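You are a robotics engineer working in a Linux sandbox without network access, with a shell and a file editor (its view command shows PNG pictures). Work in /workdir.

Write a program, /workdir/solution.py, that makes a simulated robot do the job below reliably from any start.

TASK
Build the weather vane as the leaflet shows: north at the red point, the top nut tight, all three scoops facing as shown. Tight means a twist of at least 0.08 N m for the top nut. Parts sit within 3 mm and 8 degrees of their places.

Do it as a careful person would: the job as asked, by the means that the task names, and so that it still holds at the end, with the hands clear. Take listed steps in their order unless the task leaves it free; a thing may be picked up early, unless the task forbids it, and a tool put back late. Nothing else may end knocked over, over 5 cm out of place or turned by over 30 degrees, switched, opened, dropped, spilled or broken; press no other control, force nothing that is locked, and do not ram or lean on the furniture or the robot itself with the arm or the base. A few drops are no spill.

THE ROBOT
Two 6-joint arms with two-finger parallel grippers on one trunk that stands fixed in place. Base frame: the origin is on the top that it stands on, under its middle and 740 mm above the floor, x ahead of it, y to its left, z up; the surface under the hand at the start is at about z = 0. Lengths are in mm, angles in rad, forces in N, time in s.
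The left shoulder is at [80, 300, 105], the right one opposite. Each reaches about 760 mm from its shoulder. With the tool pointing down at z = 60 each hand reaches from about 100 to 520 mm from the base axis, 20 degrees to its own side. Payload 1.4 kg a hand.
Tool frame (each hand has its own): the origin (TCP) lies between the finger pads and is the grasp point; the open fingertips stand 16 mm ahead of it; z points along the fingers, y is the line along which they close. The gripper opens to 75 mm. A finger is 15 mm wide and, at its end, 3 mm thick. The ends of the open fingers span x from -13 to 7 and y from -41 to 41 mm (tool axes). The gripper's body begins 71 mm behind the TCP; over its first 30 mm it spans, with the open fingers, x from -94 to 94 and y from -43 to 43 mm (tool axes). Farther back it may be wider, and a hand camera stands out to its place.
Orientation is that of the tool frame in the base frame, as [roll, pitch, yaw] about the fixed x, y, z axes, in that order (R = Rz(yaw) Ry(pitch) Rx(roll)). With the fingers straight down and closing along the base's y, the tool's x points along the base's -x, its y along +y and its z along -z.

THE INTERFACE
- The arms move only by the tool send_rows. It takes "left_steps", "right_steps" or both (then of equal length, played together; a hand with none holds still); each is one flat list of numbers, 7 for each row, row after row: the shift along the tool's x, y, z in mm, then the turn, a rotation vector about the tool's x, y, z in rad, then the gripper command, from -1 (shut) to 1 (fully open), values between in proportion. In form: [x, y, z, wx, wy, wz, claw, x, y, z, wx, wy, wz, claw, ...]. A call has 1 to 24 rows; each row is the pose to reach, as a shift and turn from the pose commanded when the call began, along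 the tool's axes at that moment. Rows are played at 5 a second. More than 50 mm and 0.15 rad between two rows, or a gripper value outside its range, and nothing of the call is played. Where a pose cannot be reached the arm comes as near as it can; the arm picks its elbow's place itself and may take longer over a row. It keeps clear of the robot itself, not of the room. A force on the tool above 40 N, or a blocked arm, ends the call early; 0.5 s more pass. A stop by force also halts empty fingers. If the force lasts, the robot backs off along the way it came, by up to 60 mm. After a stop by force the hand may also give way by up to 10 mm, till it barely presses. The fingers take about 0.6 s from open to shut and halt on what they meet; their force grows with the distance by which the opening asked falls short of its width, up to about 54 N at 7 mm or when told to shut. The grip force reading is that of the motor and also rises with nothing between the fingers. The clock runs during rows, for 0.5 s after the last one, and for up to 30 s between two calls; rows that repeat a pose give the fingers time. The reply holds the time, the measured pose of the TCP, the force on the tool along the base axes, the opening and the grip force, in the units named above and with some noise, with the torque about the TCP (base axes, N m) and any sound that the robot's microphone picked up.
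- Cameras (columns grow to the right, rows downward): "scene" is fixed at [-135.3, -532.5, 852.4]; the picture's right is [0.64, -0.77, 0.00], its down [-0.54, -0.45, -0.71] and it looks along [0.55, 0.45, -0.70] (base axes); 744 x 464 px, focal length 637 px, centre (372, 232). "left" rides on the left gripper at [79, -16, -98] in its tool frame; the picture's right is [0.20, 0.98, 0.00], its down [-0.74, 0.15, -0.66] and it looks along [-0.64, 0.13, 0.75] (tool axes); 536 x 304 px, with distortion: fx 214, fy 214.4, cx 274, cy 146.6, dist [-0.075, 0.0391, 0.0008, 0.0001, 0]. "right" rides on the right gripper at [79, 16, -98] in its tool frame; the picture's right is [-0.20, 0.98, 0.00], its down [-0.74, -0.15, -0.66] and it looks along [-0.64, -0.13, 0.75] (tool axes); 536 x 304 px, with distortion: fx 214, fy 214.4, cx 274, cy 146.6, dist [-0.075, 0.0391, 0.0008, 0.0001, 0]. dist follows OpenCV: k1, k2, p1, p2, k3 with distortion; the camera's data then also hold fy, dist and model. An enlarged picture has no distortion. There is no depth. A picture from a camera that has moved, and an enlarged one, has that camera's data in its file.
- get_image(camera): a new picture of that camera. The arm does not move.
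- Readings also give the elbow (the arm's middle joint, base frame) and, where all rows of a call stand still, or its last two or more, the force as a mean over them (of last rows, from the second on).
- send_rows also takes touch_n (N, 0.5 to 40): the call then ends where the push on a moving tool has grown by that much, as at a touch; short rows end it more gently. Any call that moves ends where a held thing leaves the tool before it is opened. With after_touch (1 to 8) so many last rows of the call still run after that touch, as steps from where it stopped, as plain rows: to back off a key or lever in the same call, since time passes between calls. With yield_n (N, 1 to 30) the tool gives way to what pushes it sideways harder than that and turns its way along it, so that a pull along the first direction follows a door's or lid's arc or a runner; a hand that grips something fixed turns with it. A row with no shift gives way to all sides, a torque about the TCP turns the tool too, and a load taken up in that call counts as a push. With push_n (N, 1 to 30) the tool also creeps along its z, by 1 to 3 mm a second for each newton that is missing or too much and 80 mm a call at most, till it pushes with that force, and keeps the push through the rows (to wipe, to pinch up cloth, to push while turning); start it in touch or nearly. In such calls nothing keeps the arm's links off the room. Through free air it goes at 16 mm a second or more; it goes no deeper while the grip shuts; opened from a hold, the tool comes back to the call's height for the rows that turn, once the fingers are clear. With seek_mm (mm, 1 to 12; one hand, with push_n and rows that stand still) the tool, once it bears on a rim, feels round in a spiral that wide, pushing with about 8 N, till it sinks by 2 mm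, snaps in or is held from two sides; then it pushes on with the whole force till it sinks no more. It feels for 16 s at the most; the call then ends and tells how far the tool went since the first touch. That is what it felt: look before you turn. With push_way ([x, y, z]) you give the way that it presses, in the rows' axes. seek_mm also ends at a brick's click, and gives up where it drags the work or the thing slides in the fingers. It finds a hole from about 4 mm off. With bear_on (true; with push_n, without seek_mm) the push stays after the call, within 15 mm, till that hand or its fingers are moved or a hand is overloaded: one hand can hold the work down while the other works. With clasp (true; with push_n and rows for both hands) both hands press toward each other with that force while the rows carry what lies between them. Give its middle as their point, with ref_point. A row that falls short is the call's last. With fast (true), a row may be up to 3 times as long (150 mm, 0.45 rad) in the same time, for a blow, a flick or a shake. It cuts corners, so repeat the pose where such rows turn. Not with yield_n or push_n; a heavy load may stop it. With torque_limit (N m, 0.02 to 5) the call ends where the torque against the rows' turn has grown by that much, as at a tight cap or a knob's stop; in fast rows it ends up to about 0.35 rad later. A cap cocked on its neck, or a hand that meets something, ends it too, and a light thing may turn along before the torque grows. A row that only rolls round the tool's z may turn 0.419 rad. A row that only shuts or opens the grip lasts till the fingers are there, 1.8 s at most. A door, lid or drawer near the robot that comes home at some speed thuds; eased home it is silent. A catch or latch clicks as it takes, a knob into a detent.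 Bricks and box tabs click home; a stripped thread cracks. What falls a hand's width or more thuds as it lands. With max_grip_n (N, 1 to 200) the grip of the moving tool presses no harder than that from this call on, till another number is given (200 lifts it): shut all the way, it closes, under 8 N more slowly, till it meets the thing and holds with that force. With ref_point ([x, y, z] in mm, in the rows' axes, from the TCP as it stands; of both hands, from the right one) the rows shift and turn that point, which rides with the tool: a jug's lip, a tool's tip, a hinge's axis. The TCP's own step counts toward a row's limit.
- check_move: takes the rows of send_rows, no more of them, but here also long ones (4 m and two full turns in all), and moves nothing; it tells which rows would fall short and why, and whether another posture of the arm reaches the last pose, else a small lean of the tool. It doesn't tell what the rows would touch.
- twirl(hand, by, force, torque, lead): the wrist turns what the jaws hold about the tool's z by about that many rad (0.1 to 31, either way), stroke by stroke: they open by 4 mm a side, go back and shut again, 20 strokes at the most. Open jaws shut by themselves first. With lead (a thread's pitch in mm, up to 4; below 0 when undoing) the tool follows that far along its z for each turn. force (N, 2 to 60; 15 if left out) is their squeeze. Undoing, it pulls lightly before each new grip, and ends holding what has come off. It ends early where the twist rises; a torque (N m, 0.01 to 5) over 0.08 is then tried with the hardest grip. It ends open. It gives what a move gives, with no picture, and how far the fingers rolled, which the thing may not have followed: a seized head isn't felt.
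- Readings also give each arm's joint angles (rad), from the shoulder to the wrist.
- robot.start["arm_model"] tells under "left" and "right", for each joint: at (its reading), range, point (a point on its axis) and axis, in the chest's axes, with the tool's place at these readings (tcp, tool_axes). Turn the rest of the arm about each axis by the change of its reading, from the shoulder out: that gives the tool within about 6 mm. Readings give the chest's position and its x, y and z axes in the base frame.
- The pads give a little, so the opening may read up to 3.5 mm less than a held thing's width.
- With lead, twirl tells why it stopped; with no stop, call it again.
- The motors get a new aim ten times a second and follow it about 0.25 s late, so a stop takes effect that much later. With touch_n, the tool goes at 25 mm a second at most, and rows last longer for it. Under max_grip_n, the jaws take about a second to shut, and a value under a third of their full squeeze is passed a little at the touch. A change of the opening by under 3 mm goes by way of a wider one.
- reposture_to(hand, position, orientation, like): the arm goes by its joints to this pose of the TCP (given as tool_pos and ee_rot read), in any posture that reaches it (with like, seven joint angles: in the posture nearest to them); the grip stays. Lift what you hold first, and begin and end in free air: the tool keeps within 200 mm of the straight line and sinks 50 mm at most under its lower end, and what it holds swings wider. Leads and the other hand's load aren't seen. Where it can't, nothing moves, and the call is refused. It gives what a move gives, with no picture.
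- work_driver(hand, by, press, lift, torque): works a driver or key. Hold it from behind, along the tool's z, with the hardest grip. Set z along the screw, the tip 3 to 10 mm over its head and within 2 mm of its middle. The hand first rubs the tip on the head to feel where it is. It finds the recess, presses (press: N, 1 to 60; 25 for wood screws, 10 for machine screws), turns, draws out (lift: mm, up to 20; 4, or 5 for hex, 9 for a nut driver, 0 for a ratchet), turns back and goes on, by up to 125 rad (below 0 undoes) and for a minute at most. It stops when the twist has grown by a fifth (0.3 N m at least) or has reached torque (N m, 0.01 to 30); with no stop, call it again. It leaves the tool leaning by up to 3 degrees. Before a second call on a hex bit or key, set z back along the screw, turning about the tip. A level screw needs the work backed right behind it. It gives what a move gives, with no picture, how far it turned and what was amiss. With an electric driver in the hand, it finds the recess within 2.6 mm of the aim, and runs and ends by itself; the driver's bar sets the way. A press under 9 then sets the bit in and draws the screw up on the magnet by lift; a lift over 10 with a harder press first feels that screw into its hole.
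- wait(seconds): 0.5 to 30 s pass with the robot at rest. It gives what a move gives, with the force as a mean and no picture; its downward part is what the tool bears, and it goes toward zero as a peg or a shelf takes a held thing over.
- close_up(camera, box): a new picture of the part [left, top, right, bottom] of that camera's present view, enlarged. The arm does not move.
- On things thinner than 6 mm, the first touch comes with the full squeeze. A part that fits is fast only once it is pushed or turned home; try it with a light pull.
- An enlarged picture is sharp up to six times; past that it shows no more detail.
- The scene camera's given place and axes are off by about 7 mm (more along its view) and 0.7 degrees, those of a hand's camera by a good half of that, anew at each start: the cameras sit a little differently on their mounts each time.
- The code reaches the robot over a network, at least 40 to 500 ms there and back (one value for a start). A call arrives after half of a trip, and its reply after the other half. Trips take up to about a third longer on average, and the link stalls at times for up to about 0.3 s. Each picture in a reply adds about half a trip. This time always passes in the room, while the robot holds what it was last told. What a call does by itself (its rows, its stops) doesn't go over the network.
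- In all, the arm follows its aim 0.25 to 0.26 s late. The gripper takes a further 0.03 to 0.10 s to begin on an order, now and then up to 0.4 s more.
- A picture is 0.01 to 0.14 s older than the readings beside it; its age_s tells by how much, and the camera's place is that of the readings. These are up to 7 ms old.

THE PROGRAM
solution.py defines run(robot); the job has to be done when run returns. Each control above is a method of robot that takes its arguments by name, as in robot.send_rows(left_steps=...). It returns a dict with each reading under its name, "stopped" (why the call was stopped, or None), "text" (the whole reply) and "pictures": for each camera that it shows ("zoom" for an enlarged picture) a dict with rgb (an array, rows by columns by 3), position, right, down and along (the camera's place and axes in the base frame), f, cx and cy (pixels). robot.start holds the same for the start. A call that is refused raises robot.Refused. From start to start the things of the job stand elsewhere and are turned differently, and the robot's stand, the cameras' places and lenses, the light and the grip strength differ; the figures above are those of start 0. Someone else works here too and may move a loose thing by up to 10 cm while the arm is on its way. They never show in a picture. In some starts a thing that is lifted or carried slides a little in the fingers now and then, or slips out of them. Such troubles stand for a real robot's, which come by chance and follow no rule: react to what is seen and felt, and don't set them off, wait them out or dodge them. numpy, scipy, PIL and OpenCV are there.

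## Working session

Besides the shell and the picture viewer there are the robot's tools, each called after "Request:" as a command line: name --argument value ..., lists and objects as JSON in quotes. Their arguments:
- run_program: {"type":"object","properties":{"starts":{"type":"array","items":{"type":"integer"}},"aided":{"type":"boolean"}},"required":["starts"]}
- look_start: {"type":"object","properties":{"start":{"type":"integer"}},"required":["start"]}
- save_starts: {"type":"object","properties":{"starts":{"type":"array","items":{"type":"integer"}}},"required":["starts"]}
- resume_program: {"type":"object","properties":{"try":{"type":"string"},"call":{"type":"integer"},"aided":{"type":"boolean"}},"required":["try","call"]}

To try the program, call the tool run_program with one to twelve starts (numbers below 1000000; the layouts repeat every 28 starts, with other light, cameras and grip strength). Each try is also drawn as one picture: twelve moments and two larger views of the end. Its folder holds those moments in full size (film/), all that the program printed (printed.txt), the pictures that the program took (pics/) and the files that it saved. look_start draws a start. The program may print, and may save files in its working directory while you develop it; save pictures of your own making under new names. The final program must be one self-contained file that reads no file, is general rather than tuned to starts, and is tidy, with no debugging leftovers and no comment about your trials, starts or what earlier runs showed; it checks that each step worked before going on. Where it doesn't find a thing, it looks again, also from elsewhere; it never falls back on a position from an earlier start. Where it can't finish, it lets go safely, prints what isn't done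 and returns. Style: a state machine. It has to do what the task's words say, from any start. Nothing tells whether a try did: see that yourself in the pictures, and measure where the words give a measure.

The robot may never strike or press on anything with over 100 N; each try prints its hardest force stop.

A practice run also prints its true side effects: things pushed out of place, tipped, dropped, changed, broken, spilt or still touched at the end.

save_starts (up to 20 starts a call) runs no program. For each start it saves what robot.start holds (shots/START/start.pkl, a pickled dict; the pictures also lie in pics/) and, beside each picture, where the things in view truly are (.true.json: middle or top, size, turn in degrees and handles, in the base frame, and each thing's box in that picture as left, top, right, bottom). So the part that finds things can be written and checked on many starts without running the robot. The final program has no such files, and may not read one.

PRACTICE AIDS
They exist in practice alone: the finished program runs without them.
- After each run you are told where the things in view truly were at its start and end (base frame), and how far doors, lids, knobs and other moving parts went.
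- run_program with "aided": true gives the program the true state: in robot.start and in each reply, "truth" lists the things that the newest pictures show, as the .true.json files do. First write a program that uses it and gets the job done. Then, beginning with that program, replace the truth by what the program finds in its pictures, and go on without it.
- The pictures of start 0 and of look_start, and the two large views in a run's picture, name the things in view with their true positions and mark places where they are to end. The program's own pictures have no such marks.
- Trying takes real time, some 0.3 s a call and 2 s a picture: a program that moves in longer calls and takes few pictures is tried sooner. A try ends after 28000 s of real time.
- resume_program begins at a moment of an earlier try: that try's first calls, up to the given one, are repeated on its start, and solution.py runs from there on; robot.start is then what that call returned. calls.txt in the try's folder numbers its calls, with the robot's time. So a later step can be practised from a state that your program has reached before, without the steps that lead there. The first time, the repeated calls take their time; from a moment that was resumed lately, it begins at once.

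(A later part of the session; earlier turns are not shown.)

```bash
cd /workdir; cat src/g_room.py src/h_cal.py
```

```text
# ---------------------------------------------------------------- the room and ways through it

class Thing:
    def __init__(self, kind, shape, T=None):
        self.kind, self.shape, self.pose = kind, shape, T
        self.info, self.fitted, self.last = stiffness(3, 3 * DEG), False, None
        self.tries = []

    def moved(self, move):
        return Thing(self.kind, self.shape, move @ self.pose)

    def note(self, found):
        """Takes over a fit, allowing for the error in the camera's pose."""
        self.pose = found.pose
        self.info = np.linalg.inv(np.linalg.inv(found.info + stiffness(8, 0.3)) + np.linalg.inv(stiffness(1.8, 1.2 * DEG)))
        self.last = self.centre

    def shunning(self, arm, tools):
        """The cost of tool poses like those by which an arm has tried to take it before."""
        costs = np.zeros(len(tools))
        for side, T, cost in self.tries:
            apart = np.linalg.norm((tools - T)[:, :3] * [105, 105, 105, 1], axis=(1, 2))
            costs += (side == arm.side) * cost * np.maximum(1 - apart / 100, 0)
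        return costs

    @property
    def centre(self):
        return apply(self.pose, self.shape.middle)

    @property
    def corners(self):
        return apply(self.pose, np.vstack(self.shape.corners))


class Cloud:
    """Balls (x, y, z, radius) as an obstacle."""

    def __init__(self, balls):
        sizes = np.ceil(2 * np.log2(np.maximum(balls[:, 3], 4)))
        self.groups = [(cKDTree(balls[sizes == size, :3]), balls[sizes == size, 3].max()) for size in np.unique(sizes)]
        self.low, self.high = (balls[:, :3] - balls[:, 3:]).min(0), (balls[:, :3] + balls[:, 3:]).max(0)

    def gap(self, points, within):
        gap = np.linalg.norm(np.maximum(np.maximum(self.low - points, points - self.high), 0), axis=-1)
        near = gap < within
        if near.any():
            gap[near] = np.min([tree.query(points[near])[0] - radius for tree, radius in self.groups], 0)
        return gap


class Router:
    """Searches a way between two postures that keeps the wanted clearance and height, except close to its ends."""

    LEVERS = np.array([380, 400, 330, 220, 170, 110])

    def __init__(self, room, arm, goal, wanted):
        self.room, self.arm, self.wanted = room, arm, wanted
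        self.load, self.obstacles = arm.load(), room.obstacles(arm)
        self.ends = np.array([inverse(arm.side, arm.aim), goal])
        self.at_ends = self.measures(self.ends) - [1.5, 3]

    def measures(self, q):
        centres, radii = self.arm.balls(q, self.load)
        gaps = self.room.clearance(self.arm, q, self.load, self.obstacles, self.wanted[0] + 2)
        return np.c_[gaps, (centres[..., 2] - radii).min(1)]

    def length(self, way):
        return np.linalg.norm(np.diff(way, axis=0) * self.LEVERS, axis=1).sum()

    def free(self, way):
        for spacing in (110, 18):
            q = np.vstack([np.linspace(a, b, int(self.length([a, b]) / spacing) + 2)[1:] for a, b in zip(way, way[1:])])
            away = np.linalg.norm((q[:, None] - self.ends) * self.LEVERS, axis=2)
            needed = np.minimum((self.at_ends + away[..., None] * [0.08, 0.25]).min(1), self.wanted)
            if np.any(self.measures(q) < needed):
                return False
        return True

    @staticmethod
    def raised(q, by):
        return np.clip(q + by * np.array([0, -1, -0.3, 0.3, 0, 0]), REACH_LOW, REACH_HIGH)

    def search(self):
        """Tries plain arcs first, and then grows a tree of ways from either end."""
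        (start, goal), random, rises = self.ends, self.room.random, (0.1, 0.25, 0.5, 0.8)
        arcs = [[start, goal]] + [[start, self.raised((start + goal) / 2, by), goal] for by in (0.1, 0.2, 0.35, 0.5, 0.7)]
        arcs += [[start, self.raised(start, a), self.raised(goal, b), goal] for a in rises for b in rises]
        for way in sorted(arcs, key=self.length):
            if self.free(way):
                return way
        trees = [[start]], [[goal]]
        for turn, spread in enumerate(np.linspace(0.1, 0.5, 300)):
            own, other = trees if turn % 2 else trees[::-1]
            branch = own[random.integers(len(own))]
            tip = self.raised(branch[-1] + random.normal(0, spread, 6) * [0.8, 0.6, 0.8, 0.8, 0.6, 0.6], random.uniform(0, spread))
            if self.free([branch[-1], tip]):
                own.append(branch + [tip])
                for rest in sorted(other, key=lambda way: self.length([tip, way[-1]]))[:2]:
                    if self.free([tip, rest[-1]]):
                        way = own[-1] + rest[::-1]
                        return self.shortened(way if turn % 2 else way[::-1])
        return None

    def shortened(self, way):
        for i in range(len(way) - 2, 0, -1):
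            if self.free([way[i - 1], way[i + 1]]):
                del way[i]
        return way


TRUNK = Block(box((-250, 55), 116, (0, 800)))
FEET = Block(*(box((-30, 112), (y - 104, y + 104), (0, 8)) for y in (-300, 300)))
BOARD = box((-135, 215), 900, (-BOARD_TOP, 0))
RACKS = Shape([(box((RACK_X - 10, RACK_X + 10), span, (0, RACK_TOP)), 'wood') for span in ((150, 420), (-395, -165))]
              + [(lathe([(4, 0), (4, 20)], 12) + peg, 'wood') for peg in ((-60, 160, 0), (30, 270, 0))])
TRAY = Block(box((-25, 95), (455, 580), (-11, 12)), box((-20, 88), (468, 565), (0, 58)))
# The leaflet stands somewhere within its span, and always covers its core.
LEAFLET_FRONT, LEAFLET_SPAN, LEAFLET_CORE = 226.0, (-80.0, 475.0), (35.0, 360.0)
ARROW_SWEEP = Block(lathe([(91, 85), (91, 120)], 24))
ROTOR_SWEEP = Block(lathe([(90, 127), (90, 190)], 24))
HEADROOM = 82.0


def leaflet_block(span):
    return Block(np.vstack([box((LEAFLET_FRONT, 450), span, (-11, -11)), box((LEAFLET_FRONT + 109, 450), span, (270, 270))]))


class Room:
    """What stands where, and how far an arm keeps from it."""

    def __init__(self, arms):
        self.arms, self.things, self.base = arms, [Thing(kind, SHAPES[kind]) for kind in ORDER], None
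        self.fixtures = [Thing('trunk', TRUNK, np.eye(4))]
        self.random = np.random.default_rng(0)

    def set_base(self, T):
        """The racks, the leaflet and the ball's tray stand round the base on and by its board."""
        self.base = Thing('base', BASE, T)
        self.racks = Thing('racks', RACKS, T)
        self.board = Thing('board', Block(BOARD), T)
        self.leaflet = Thing('leaflet', None, T)
        around = [self.fixtures[0], Thing('feet', FEET, np.eye(4)), Thing('tray', TRAY, T)]
        self.fixtures = [*around, self.base, self.racks, self.board, self.leaflet]
        self.clutter = [*around, Thing('leaflet', leaflet_block(LEAFLET_CORE), T)]
        self.bound_leaflet()

    def bound_leaflet(self):
        """The leaflet stands somewhere behind the board, but it ends short of any part that lies beside it."""
        right, left = LEAFLET_SPAN
        for thing in self.things:
            corners = np.zeros((1, 3)) if thing.pose is None else apply(inv(self.leaflet.pose), thing.corners)
            if corners[:, 0].max() > LEAFLET_FRONT + 20 and corners[:, 1].max() < 30:
                right = max(right, corners[:, 1].max() + 15)
        self.leaflet.shape = leaflet_block((right, left))

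    def in_the_open(self, eye, places, clutter=None):
        """Which places lie neither in nor behind the robot's foot, the tray or the leaflet."""
        backs = [(thing.shape, inv(thing.pose)) for thing in clutter or self.clutter]
        return ~np.any([shape.hides(apply(back, eye), apply(back, places), -4) for shape, back in backs], 0)

    def floor(self, points):
        """Height of the compass disc, the board or the table under points."""
        local = apply(inv(self.board.pose), points)[..., :2]
        board = np.all((local > BOARD.min(0)[:2]) & (local < BOARD.max(0)[:2]), -1)
        disc = np.linalg.norm(points[..., :2] - self.base.pose[:2, 3], axis=-1) < 79
        return BOARD_TOP * board + DISC_TOP * disc

    def part(self, kind):
        return next(thing for thing in self.things if thing.kind == kind)

    def rotor(self):
        """The wheel and the scoops on it."""
        return [thing for thing in self.things if thing.fitted and thing.kind in ('wheel', 'scoop')]

    def about_mast(self, yaw):
        return self.base.pose @ spin(yaw) @ inv(self.base.pose)

    def other(self, arm):
        return self.arms[arm is self.arms[0]]

    def obstacles(self, arm=None, but=()):
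        """All that stands about, and the second arm if the first is named."""
        held = [a.held for a in self.arms]
        found = [t for t in self.fixtures + self.things if t.pose is not None and t not in held and t not in but]
        if self.part('arrow').fitted and self.part('arrow') not in but:
            found.append(Thing('sweep', ARROW_SWEEP, self.base.pose))
        return found + ([self.bulk(self.other(arm).body())] if arm else [])

    @staticmethod
    def bulk(balls):
        return Thing('arm', Cloud(balls + [0, 0, 0, 10]), np.eye(4))

    @staticmethod
    def gaps(centres, radii, obstacles, within=30):
        """Least distance from the obstacles and from the table of each set of balls."""
        gap = np.minimum((centres[..., 2] - radii).min(1), within)
        low, high = (centres - radii[:, None]).min((0, 1)), (centres + radii[:, None]).max((0, 1))
        for thing in obstacles:
            if isinstance(thing.shape, Block):
                outside = np.maximum(np.maximum(low - thing.centre, thing.centre - high), 0)
                if norm(outside) > norm(thing.shape.half) + within:
                    continue
            gap = np.minimum(gap, (thing.shape.gap(apply(inv(thing.pose), centres), radii + within) - radii).min(1))
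        return gap

    def clearance(self, arm, q, load, obstacles, within=30):
        """How far the arm, in each posture, keeps from the obstacles and its hand from its own links."""
        if not len(q):
            return np.zeros(0)
        centres, radii = arm.balls(q, load)
        hand, sizes = centres[:, :len(load):3], radii[:len(load):3]
        foot = np.maximum(np.hypot(hand[..., 0] - 60, np.abs(hand[..., 1]) - 300) - 64, hand[..., 2] - 165)
        upper = np.linalg.norm(hand[:, :, None] - centres[:, None, -5:], axis=-1).min(2) - 55
        return np.minimum(self.gaps(centres, radii, obstacles, within), (np.minimum(foot, upper) - sizes).min(1))

    def route(self, arm, goal):
        """Joint angles that take an arm to a posture, high above the loose things and clear of the rest; or None."""
        for wanted in ((16, HEADROOM), (10, 50), (5, 0)):
            route = Router(self, arm, goal, wanted).search()
            if route is not None:
                return np.array(route[1:])
        return None

    def travel(self, arm, goal, opening=None, onward=()):
        """Takes an arm to a posture, with the jaws at an opening, provided that it could go onward from there."""
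        opening = arm.opening if opening is None else opening
        if opening < arm.opening:
            arm.set_jaws(opening)
        route = self.route(arm, goal)
        if route is None and self.send_away(self.other(arm)):
            route = self.route(arm, goal)
        if route is None:
            raise Setback(f'no free way for the {arm.name} arm')
        if len(onward) and not arm.allows(np.vstack([route, onward])):
            raise Refusal(f'the {arm.name} arm would come too close to the robot')
        arm.follow(route, 30 if arm.held else 45, 2 * (opening == arm.opening))
        if opening > arm.opening:
            arm.set_jaws(opening)

    @staticmethod
    def parking(arm):
        return np.array([0.45 * arm.side, -0.35, 1.6, 1.1, 0, 0])

    def park(self, arm):
        route = self.route(arm, self.parking(arm))
        if route is None:
            raise Setback(f'no free way for the {arm.name} arm')
        arm.follow(route)

    def send_away(self, arm):
        """Parks an arm, unless it is parked or holds a part. Returns whether it has moved."""
        idle = not arm.held and np.abs(arm.q - self.parking(arm)).max() > 0.1
        if idle:
            self.park(arm)
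        return idle

    def make_way(self, arm, postures, load):
        """Sends the second arm away if it is near the postures that an arm is going to take."""
        if self.gaps(*arm.balls(postures, load), [self.bulk(self.other(arm).body())]).min() < 18:
            self.send_away(self.other(arm))

    def screen(self, view, but=()):
        """Tells a view what may block its sight."""
        things = [t for t in self.obstacles(but=but) if isinstance(t.shape, Shape)]
        view.blockers = [(t.shape, t.pose, 0.5) for t in things]
        view.blockers += [(a.held.shape, a.tool @ a.grip, 0.5) for a in self.arms if a.held and a.held not in but]
        view.balls = np.vstack([a.body(load=hand_balls(a.side, a.reading('grip_width'))) for a in self.arms])
        view.balls = view.balls[np.linalg.norm(view.balls[:, :3] - view.eye, axis=1) > view.balls[:, 3] + 3]
        return view

    def viewpoint(self, arm, points, eyes, costs, busy=None, margin=20, taste=None, subject=()):
        """The posture that puts an arm's camera at the cheapest of the eyes from which the points are in sight.

        busy are the balls of the second arm where it is going to be; taste gives the cost of postures;
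        the things of the subject do not count as hiding the points.
        """
        count, camera = len(eyes), arm.camera()
        aslant = np.c_[self.random.uniform(-0.6, 0.6, count), self.random.uniform(-0.45, -0.1, count), np.ones(count)]
        sight = unit(points.mean(0) - eyes)
        across = np.cross(Z, sight) + self.random.normal(0, 0.8, (count, 3))

        def triad(first, second):
            third = unit(np.cross(first, second))
            return np.stack([first, np.cross(third, first), third], -1)

        tools = np.tile(np.eye(4), (count, 1, 1))
        tools[:, :3, :3] = triad(sight, across) @ triad(unit(aslant) @ camera[:3, :3].T, Y).transpose(0, 2, 1)
        tools[:, :3, 3] = eyes - tools[:, :3, :3] @ camera[:3, 3]
        q = arm.joints(tools)
        load = arm.load(75)
        good = comfort(q) > 0.02
        lowest = (tools[:, 2, :3] @ load[::4, :3].T - load[::4, 3]).min(1) + tools[:, 2, 3]
        if any(thing.pose is None for thing in self.things):
            good &= lowest > HEADROOM + 10
        costs = costs + np.maximum(HEADROOM + 10 - lowest, 0) / 80
        q, tools, eyes = q[good], tools[good], eyes[good]
        blind = arm.blind((points - eyes[:, None]) @ (tools[:, :3, :3] @ camera[:3, :3]))
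        plain = costs[good] + 0.12 * np.linalg.norm(q - arm.q, axis=1) + (taste(q) if taste else 0)
        order = np.argsort(plain + 4 * blind.mean(1))
        busy = self.other(arm).body() if busy is None else busy
        obstacles = self.obstacles() + [self.bulk(busy)]
        if self.rotor():
            obstacles.append(Thing('sweep', ROTOR_SWEEP, self.base.pose))
        solid = [t for t in self.obstacles(but=subject) if isinstance(t.shape, Shape)]
        best, best_cost, tried = None, np.inf, 0
        for first in range(0, min(len(order), 1200), 30):
            batch = order[first:first + 30]
            if tried > 80 or plain[batch[0]] + 4 * blind[batch[0]].mean() > best_cost:
                break
            batch = batch[self.clearance(arm, q[batch], load[-45:], obstacles, margin + 1) > margin]
            for i in batch[self.clearance(arm, q[batch], load, obstacles, margin + 1) > margin]:
                hidden, tried = blind[i] | behind_balls(busy, eyes[i], points), tried + 1
                for thing in solid:
                    back = inv(thing.pose)
                    hidden |= thing.shape.hides(apply(back, eyes[i]), apply(back, points), -0.5)
                if plain[i] + 4 * hidden.mean() < best_cost:
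                    best, best_cost = q[i], plain[i] + 4 * hidden.mean()
        return best

    def visit(self, arm, *wishes, **more):
        """Takes an arm, with open fingers, to a viewpoint. Returns whether there is one."""
        q = self.viewpoint(arm, *wishes, **more)
        if q is not None:
            self.travel(arm, q, 75)
        return q is not None

    def around(self, point, distances, elevations, count=6000):
        """Eyes round a point, with their bearings, their elevations and their distances."""
        bearing = self.random.uniform(-np.pi, np.pi, count)
        elevation, distance = self.random.uniform(*elevations, count), self.random.uniform(*distances, count)
        ways = np.c_[np.cos(bearing) * np.cos(elevation), np.sin(bearing) * np.cos(elevation), np.sin(elevation)]
        return point + ways * distance[:, None], bearing, elevation, distance


# ---------------------------------------------------------------- finding the base and calibrating on it

def whitener(info, shift, turn):
    """Turns the misfit of a pose into units of its spread, which is at least shift and turn."""
    spread = np.linalg.inv(info + stiffness(50, 0.5)) + np.linalg.inv(stiffness(shift, turn))
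    return np.linalg.cholesky(np.linalg.inv(spread)).T


def sight_fingers(room, arm):
    """Measures where an arm's camera sits by looking at its open fingers."""
    shape = finger_shape(arm.reading('grip_width'))
    view = arm.look(apply(arm.tool, box((-10, 10), 90, (-25, 16))), 20)
    view.pose = arm.mount
    found = fit(shape, np.eye(4), [view], stiffness(3, 0.3 * DEG), (8, 5, 3, 2))
    if found.score > 0.45:
        arm.fingers = inv(arm.mount) @ found.pose, whitener(found.info + stiffness(9, 0.3 * DEG), 0.6, 1)


def fit_base(view, guesses, reach):
    """The base as one view shows it, wherever that puts it."""
    best = Fit(guesses[0])
    for start in slide(BASE, guesses, view, reach, 3, 2.0):
        found = fit(BASE, start.pose, [view], stiffness(15, 4 * DEG), (10, 6, 3, 1.5, 1.2))
        best = max(best, found, key=lambda f: f.score)
        if best.score > 0.6:
            break
    return best


def redness(view, points):
    colours = view.sample(view.log, view.project(points)[None])[0]
    return float(np.median(colours @ CONTRAST['red']))


def search_base(view):
    """Looks for the base all over the space in front of the robot, and for the red point on it."""
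    found = []
    for x, y in itertools.product((230, 330, 430), range(-200, 301, 100)):
        guesses = [upright((x, y, BOARD_TOP), yaw * DEG) for yaw in range(-40, 41, 10)]
        if view.sees(apply(guesses[0], ring(60, DISC_TOP, 8))).all():
            found += slide(BASE, guesses, view, 65, 1, 3.0)
    best = Fit(np.eye(4))
    for start in sorted(found, key=lambda f: -f.score)[:3]:
        sizes = [shifted(start.pose, (start.pose[:3, 3] - view.eye) * share) for share in (-0.06, 0, 0.06)]
        best = max(best, fit_base(view, sizes, 15), key=lambda f: f.score)
    ways = [best.pose @ spin(k * np.pi / 2) for k in range(4)]
    reds = np.array([redness(view, apply(T, box((20, 32), 6, (DISC_TOP, DISC_TOP)))) for T in ways])
    if best.score < 0.42 or reds.max() < np.median(reds) + 0.15:
        return None
    return Fit(ways[reds.argmax()], best.score, best.info)


def note_base(arm, view, found):
    arm.sightings.append((arm.q, inv(view.pose) @ found.pose, whitener(found.info, 0.3, 0.12 * DEG)))


def calibrate(room, base):
    """Fits the errors of both arms, and the place of the base, to all that the cameras have seen."""
    def misfits(values):
        place, out = upright((*values[:2], BOARD_TOP), values[2]), []
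        for arm, scaled in zip(room.arms, values[3:].reshape(2, -1)):
            errors = USUAL_ERRORS + SPREADS * scaled
            camera = arm.camera(errors)
            out.append(scaled)
            if arm.fingers:
                out.append(arm.fingers[1] @ difference(camera @ arm.fingers[0], np.eye(4)))
            if arm.sightings:
                q, seen, weights = (np.array(column) for column in zip(*arm.sightings))
                T = arm.tool_at(q, errors) @ camera @ seen
                turns = Rotation.from_matrix(T[:, :3, :3] @ place[:3, :3].T).as_rotvec()
                out.append(np.einsum('nij,nj->ni', weights, np.c_[T[:, :3, 3] - place[:3, 3], turns]).ravel())
        return np.concatenate(out)

    start = np.concatenate([base[:2, 3], [azimuth(base[:3, 0])]] + [(a.errors - USUAL_ERRORS) / SPREADS for a in room.arms])
    values = least_squares(misfits, start, loss='soft_l1', f_scale=2, max_nfev=25, ftol=1e-3).x
    for arm, scaled in zip(room.arms, values[3:].reshape(2, -1)):
        arm.errors = USUAL_ERRORS + SPREADS * scaled
    room.set_base(upright((*values[:2], BOARD_TOP), values[2]))


def find_base(room):
    """Raises both arms and looks down from one place after another until the base is found."""
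    for arm in room.arms:
        room.park(arm)
        sight_fingers(room, arm)
    room.fixtures.append(Thing('unknown', Block(np.vstack([box((150, 900), 1600, (0, 175)), box((600, 900), 1600, (0, 300))])), np.eye(4)))
    for attempt, y in enumerate((60, 30, 200, -120, 100, 0)):
        arm, middle = room.arms[attempt % 2], np.array([300, y, 30.0])
        eyes, _, elevation, _ = room.around(middle, (340, 420), (45 * DEG, 80 * DEG))
        if room.visit(arm, middle + grid(200, 300), eyes, -elevation, margin=25):
            view = room.screen(arm.look())
            found = search_base(view)
            if found:
                note_base(arm, view, found)
                return calibrate(room, found.pose)
    raise Setback('the base was not found')


def learn_arm(room, arm, count=6):
    """Looks at the base in postures that differ as much as they can, to learn the arm's errors."""
    tried = [q for q, _, _ in arm.sightings]

    def sameness(q):
        return -np.min([np.linalg.norm((q - old) * [1, 1, 1, 1, 0.8, 0.6], axis=1) for old in tried or [arm.q]], 0)

    for _ in range(2 * count):
        if len(arm.sightings) >= count:
            return
        base = room.base.pose
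        points = apply(base, np.vstack([ring(80, DISC_TOP + 1, 12), [[0, 0, MAST_TOP + 1]]]))
        eyes, _, _, distance = room.around(base[:3, 3] + 50 * Z, (210, 330), (20 * DEG, 70 * DEG))
        sure = len(arm.sightings) > 1
        if not room.visit(arm, points, eyes, distance / 400, margin=22 if sure else 29, taste=sameness if sure else None):
            continue
        tried.append(arm.q)
        view = room.screen(arm.look(points, 10 if sure else 30), [room.base])
        turns = (0,) if sure else (-5 * DEG, 0, 5 * DEG)
        sight = base[:3, 3] - view.eye
        guesses = [shifted(turned_about(base, base[:3, 3], unit(sight) * turn), sight * share)
                   for turn in turns for share in ((0,) if sure else (-0.04, 0, 0.04))]
        found = fit_base(view, guesses, 15 if sure else 45)
        note('base', arm.name, round(found.score, 2), difference(found.pose, base) * [1, 1, 1, 57, 57, 57])
        if found.score > 0.42:
            note_base(arm, view, found)
            calibrate(room, base)
    if len(arm.sightings) < 3:
        raise Setback(f'the {arm.name} camera does not find the base')


def follow_base(room, arm):
    """Looks whether the base has been shifted, and with it all that stands on it."""
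    base = room.base.pose
    points = apply(base, ring(80, DISC_TOP + 1, 12))
    eyes, _, _, distance = room.around(base[:3, 3], (270, 400), (35 * DEG, 75 * DEG))
    if room.visit(arm, points, eyes, distance / 400, margin=25):
        found = fit_base(room.screen(arm.look(points, 30), [room.base]), [base], 45)
        place = upright((*found.pose[:2, 3], BOARD_TOP), azimuth(found.pose[:3, 0]))
        step = difference(place, base)
        note('base shift', round(found.score, 2), step * [1, 1, 1, 57, 57, 57])
        if found.score > 0.42 and (norm(step[:3]) > 3 or abs(step[5]) > 1.5 * DEG):
            for thing in [room.base] + [thing for thing in room.things if thing.fitted]:
                thing.pose = place @ inv(base) @ thing.pose
```

```bash
cd /workdir; cat src/d_fit.py
```

```text
# ---------------------------------------------------------------- pictures and fitting

def behind_balls(balls, eye, points):
    """Which points cannot be seen from eye for the balls (x, y, z, radius)."""
    rays, centres = points - eye, balls[:, :3] - eye
    length = np.linalg.norm(rays, axis=1)
    rays = rays / length[:, None]
    middle = unit(rays.mean(0))
    distance = np.linalg.norm(centres, axis=1)
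    cone = np.arccos(min(1, (rays @ middle).min())) + np.arcsin(np.minimum(balls[:, 3] / distance, 1))
    near = (centres @ middle > distance * np.cos(np.minimum(cone, np.pi))) & (distance > balls[:, 3])
    along = rays @ centres[near].T
    inside = distance[near] ** 2 - along ** 2 < balls[near, 3] ** 2
    return np.any(inside & (along > 0) & (along < length[:, None]), 1)


# Below this slope a hand's camera shows the hand itself.
PALM = 0.42
# What an edge counts for where it cannot be seen.
UNSEEN = 0.15


class View:
    """A picture without distortion, the pose of its camera, and what may block the sight."""

    def __init__(self, picture, cast=(0, 0)):
        rgb = np.ascontiguousarray(picture['rgb'], np.uint8)
        self.f, self.centre = float(picture['f']), np.array([picture['cx'], picture['cy']], float) - 0.5
        if 'dist' in picture:
            given = np.array([[self.f, 0, self.centre[0]], [0, picture['fy'], self.centre[1]], [0, 0, 1]])
            ideal = np.array([[self.f, 0, self.centre[0]], [0, self.f, self.centre[1]], [0, 0, 1]])
            rgb = cv2.undistort(rgb, given, np.asarray(picture['dist'], float), None, ideal)
        self.rgb = rgb
        self.size = np.array(rgb.shape[1::-1])
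        self.log = np.log(cv2.GaussianBlur(rgb.astype(np.float32), (0, 0), 0.7) + 14)
        axes = np.c_[picture['right'], picture['down'], picture['along']]
        self.pose = pose(picture['position'], Rotation.from_matrix(axes).as_matrix())
        self.cast, self.blockers, self.balls = cast, [], np.zeros((0, 4))
        self.known, self.layers = np.zeros(rgb.shape[:2], bool), {}

    @property
    def eye(self):
        return self.pose[:3, 3]

    def chroma(self):
        """The colour of each pixel against grey, as log(red / green) and log(blue / green)."""
        chroma = self.log[..., ::2] - self.log[..., 1:2] - np.float32(self.cast)
        plain = np.abs(chroma).max(2) < 0.14
        return chroma - (np.median(chroma[plain], 0) if plain.mean() > 0.1 else 0)

    def project(self, points):
        local = apply(inv(self.pose), points)
        return local[..., :2] / np.maximum(local[..., 2:], 1e-3) * self.f + self.centre

    def rays(self, pixels):
        flat = (np.asarray(pixels, float) - self.centre) / self.f
        return unit(np.concatenate([flat, np.ones_like(flat[..., :1])], -1)) @ self.pose[:3, :3].T

    def on_level(self, pixels, z):
        rays = self.rays(pixels)
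        return self.eye + rays * (z - self.eye[2]) / np.minimum(rays[..., 2:], -1e-3)

    def sees(self, points, border=3):
        pixels = self.project(points)
        seen = np.all((pixels > border) & (pixels < self.size - 1 - border), 1)
        seen &= pixels[:, 1] < self.centre[1] + PALM * self.f
        seen &= (points - self.eye) @ self.pose[:3, 2] > 20
        for shape, T, margin in self.blockers:
            if seen.any():
                back = inv(T)
                seen[seen] = ~shape.hides(apply(back, self.eye), apply(back, points[seen]), margin)
        if seen.any():
            seen[seen] = ~behind_balls(self.balls, self.eye, points[seen])
        return seen

    def sample(self, image, pixels):
        pixels = pixels.astype(np.float32)
        return cv2.remap(image, pixels[..., 0], pixels[..., 1], cv2.INTER_LINEAR, borderMode=cv2.BORDER_REPLICATE)

    def edges(self, shrink, tone, sector):
        """How clearly the shrunk picture shows an edge of this tone that faces this way, from 0 to 1."""
        if shrink not in self.layers:
            def shrunk(image):
                return cv2.resize(image, None, fx=shrink, fy=shrink, interpolation=cv2.INTER_AREA)

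            small = cv2.GaussianBlur(shrunk(self.log), (0, 0), 0.8)
            slopes = [cv2.Sobel(small, cv2.CV_32F, *d, scale=0.25) for d in ((1, 0), (0, 1))]
            self.layers[shrink] = (*slopes, shrunk(self.known.astype(np.float32)) > 0.3)
        if (shrink, tone, sector) not in self.layers:
            (gx, gy, known), angle = self.layers[shrink], sector * np.pi / 8
            fall, across = -(gx * np.cos(angle) + gy * np.sin(angle)), gy * np.cos(angle) - gx * np.sin(angle)
            size = np.maximum(fall @ CONTRASTS[tone], 0) if tone else np.sqrt(np.mean(fall ** 2, 2))
            size = size ** 2 / (size ** 2 + 0.05 ** 2 + 2 * np.mean(across ** 2, 2))
            self.layers[shrink, tone, sector] = np.where(known, UNSEEN, size).astype(np.float32)
        return self.layers[shrink, tone, sector]


class Trace:
    """The visible edges of a shape in one view, with the picture's edges across each of them."""

    def __init__(self, shape, T, view, reach, most=260, whole=False):
        eye = apply(inv(T), view.eye)
        index, toned = shape.outline(eye)
        keep = view.sees(apply(T, shape.points[index])) | whole
        index, toned, self.share = index[keep], toned[keep], keep.sum() / max(len(keep), 1)
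        lifted = shape.points[index] + 0.05 * shape.outward[index]
        keep = ~shape.hides(eye, lifted + 0.3 * unit(eye - lifted), -0.02)
        index, toned = index[keep], toned[keep]
        points = apply(T, shape.points[index])
        pixels = view.project(points)
        along = view.project(points + shape.along[index] @ T[:3, :3].T) - pixels
        total = np.cumsum(np.linalg.norm(along, axis=1))
        self.view, self.count = view, 0
        if len(index) < 4 or total[-1] < 12:
            return
        marks = np.linspace(0, total[-1], int(min(most, total[-1] / 2.5)) + 1)[:-1] + 1
        pick = np.unique(np.searchsorted(total, marks))
        index, toned, points, pixels, along = index[pick], toned[pick], points[pick], pixels[pick], unit(along[pick])
        beside = shape.points[index] + 0.5 * shape.outward[index]
        toned &= (shape.sharp[index] == 2) | ~shape.hides(eye, beside + 200 * unit(beside - eye))
        normal = along[:, ::-1] * [1, -1]
        out = view.project(points + 0.2 * shape.outward[index] @ T[:3, :3].T) - pixels
        normal *= np.where(np.sum(normal * out, 1) < 0, -1, 1)[:, None]
        self.count, self.index, self.local = len(index), index, shape.points[index]
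        self.pixels, self.normal = pixels, normal
        self.weight = np.where(toned, 1.0, 0.5)
        self.scale = view.f / np.median((points - view.eye) @ view.pose[:3, 2])
        self.tones = np.where(toned, shape.tone[index], 0)
        self.swelling = (toned & (shape.sharp[index] != 2)) * self.scale
        if reach:
            self.search(along, self.tones, int(np.clip(reach * self.scale, 4, 70)))

    def search(self, along, tones, reach):
        steps = np.arange(-reach - 2, reach + 3)
        line = self.pixels[:, None] + steps[:, None] * self.normal[:, None]
        profile = sum(self.view.sample(self.view.log, line + k * along[:, None]) for k in (-1.5, 0, 1.5)) / 3
        fall = profile[:, :-2] - profile[:, 2:]
        plain = np.sqrt(np.mean(fall ** 2, 2))
        signed = np.einsum('nkc,nc->nk', fall, CONTRASTS[tones])
        edge = np.where(tones[:, None] > 0, np.maximum(signed, 0), plain)
        left, middle, right = edge[:, :-2], edge[:, 1:-1], edge[:, 2:]
        peak = np.where((middle > left) & (middle >= right), middle, 0)
        best = np.argsort(-peak, 1)[:, :5]
        left, middle, right, peak = (np.take_along_axis(a, best, 1) for a in (left, middle, right, peak))
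        self.offsets = best - reach + np.clip(0.5 * (left - right) / np.minimum(left - 2 * middle + right, -1e-6), -1, 1)
        floor = 0.03 + 1.5 * np.median(plain)
        self.strength = peak ** 2 / (peak ** 2 + floor ** 2) * (peak / (peak[:, :1] + 1e-6)) ** 0.3

    def residuals(self, T, swell, blur):
        """Misfit of each sample in pixels, its weight, and its change with a nudge of T and with swell."""
        view = self.view
        points = apply(T, self.local)
        local = apply(inv(view.pose), points)
        flat = local[:, :2] / local[:, 2:]
        moved = np.sum((flat * view.f + view.centre - self.pixels) * self.normal, 1) + swell * self.swelling
        gaps = self.offsets - moved[:, None]
        likely = self.strength * np.exp(-0.5 * (gaps / blur) ** 2)
        best = likely.argmax(1)[:, None]
        pull = np.c_[self.normal, -np.sum(self.normal * flat, 1)] * (view.f / local[:, 2:]) @ view.pose[:3, :3].T
        return (np.take_along_axis(gaps, best, 1)[:, 0], likely.max(1) * self.weight,
                np.c_[pull, np.cross(points - T[:3, 3], pull), self.swelling])


class Fit:
    """A fitted pose and how well it is known.

    score tells how far the pictures bear out its edges, least the same for the edges that run in
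    the worst direction, and share how much of it is in sight.
    """

    def __init__(self, T, score=0.0, info=np.zeros((6, 6)), share=0.0, least=0.0):
        self.pose, self.score, self.info, self.share, self.least = T, score, info, share, least


def fit(shape, start, views, prior, reaches=(6, 3, 1.5), most=260, anchor=None):
    """Moves a shape from start until its edges lie on those in the views.

    prior is the information that holds it to anchor (start, if none is given); reaches are the
    distances in mm over which edges are sought, round by round. Sheen and blur make an outline
    look a little wider or narrower than it is, so this swell is fitted too.
    """
    T, anchor, swell = start, start if anchor is None else anchor, 0.0
    held = np.pad(prior, (0, 1)) + np.diag([0] * 6 + [0.22 ** -2])
    for reach in reaches:
        traces = [t for t in (Trace(shape, T, view, reach, most) for view in views) if t.count]
        if not traces:
            return Fit(start)
        for share in (0.6, 0.45, 0.3, 0.2):
            info, pull = np.zeros((7, 7)), np.zeros(7)
            for trace in traces:
                blur = max(share * reach * trace.scale, 1.0)
                gap, weight, change = trace.residuals(T, swell, blur)
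                weight = weight / (blur ** 2 * max(1, trace.count / 40))
                info += (change.T * weight) @ change
                pull += change.T @ (weight * gap)
            step = np.linalg.solve(info + held, pull - held @ np.r_[difference(T, anchor), swell])
            T, swell = nudged(T, step[:6]), np.clip(swell + step[6], -0.6, 0.6)
    support = np.concatenate([t.residuals(T, swell, max(1.0, 0.3 * t.scale))[1] for t in traces])
    weight = np.concatenate([t.weight for t in traces])
    facing = (np.vstack([t.normal for t in traces]) @ ring(1, 0, 16)[:8, :2].T) ** 4
    info = info[:6, :6] - np.outer(info[6, :6], info[6, :6]) / (info + held)[6, 6]
    return Fit(T, support.sum() / weight.sum(), info, max(t.share for t in traces),
               np.min(support @ facing / (weight @ facing + 0.5)))


def best_fit(shape, starts, views, prior, anchor=None, tries=24, good=0.7, reaches=(4, 2.5, 1.5, 1), bonus=None):
    """The best fit from the starts, shaken until it is good, as edges are easily mistaken for their neighbours.

    bonus tells what else than its edges speaks for a pose.
    """
    anchor, random = starts[0] if anchor is None else anchor, np.random.default_rng(1)

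    @functools.cache
    def merit(found):
        step = difference(found.pose, anchor)
        return found.score - 0.002 * step @ prior @ step + (bonus(found.pose) if bonus else 0)

    best = max((fit(shape, start, views, prior, reaches, anchor=anchor) for start in starts), key=merit)
    for _ in range(tries):
        if best.score > good:
            break
        spread = np.linalg.cholesky(np.linalg.inv(prior + best.info * random.choice([3e-4, 2e-3])))
        start = nudged(best.pose, 1.3 * spread @ random.normal(size=6))
        best = max(best, fit(shape, start, views, prior, reaches, anchor=anchor), key=merit)
    return best


def slide(shape, starts, view, reach, keep=3, grain=1.2, level=False, allowed=None):
    """Slides each starting pose across the view, or level with the table, up to reach mm; returns the best few.

    allowed tells of places whether the shape's middle may be there.
    """
    depth = (np.mean([apply(T, shape.middle) for T in starts], 0) - view.eye) @ view.pose[:3, 2]
    if depth < 30:
        return []
    shrink = min(1.0, 1.25 ** round(np.log(depth / view.f / grain) / np.log(1.25)))
    lens = np.diag([view.f * shrink, view.f * shrink, 1])
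    lens[:2, 2] = (view.centre + 0.5) * shrink - 0.5
    lens = lens @ view.pose[:3, :3].T
    steps, span, found = grain * (np.eye(3) if level else view.pose[:3, :3])[:, :2], int(np.ceil(reach / grain)), []
    offsets = np.moveaxis(np.mgrid[-span:span + 1, -span:span + 1][::-1], 0, -1) @ steps.T
    mask = allowed(apply(starts[0], shape.middle) + offsets.reshape(-1, 3)).reshape(offsets.shape[:2]) if allowed else 1
    for T in starts:
        trace = Trace(shape, T, view, None, 130, level)
        if trace.count < 8:
            continue
        warps = np.tile(np.c_[lens @ steps, Z], (trace.count, 1, 1))
        warps[:, :, 2] = (apply(T, trace.local) - steps @ [span, span] - view.eye) @ lens.T
        sectors = np.round(np.arctan2(trace.normal[:, 1], trace.normal[:, 0]) * 8 / np.pi).astype(int)
        total = np.zeros((2 * span + 1,) * 2, np.float32)
        for warp, sector, tone, weight in zip(warps, sectors, trace.tones, trace.weight):
            edges = cv2.warpPerspective(view.edges(shrink, tone, sector % (16 if tone else 8)), warp, total.shape,
                                        flags=cv2.WARP_INVERSE_MAP | cv2.INTER_NEAREST, borderValue=UNSEEN)
            cv2.scaleAdd(edges, weight, total, total)
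        total *= mask
        best = np.unravel_index(total.argmax(), total.shape)
        found.append(Fit(shifted(T, offsets[best]), float(total[best]) / (trace.weight.sum() + 6)))
    return sorted(found, key=lambda f: -f.score)[:keep]
```

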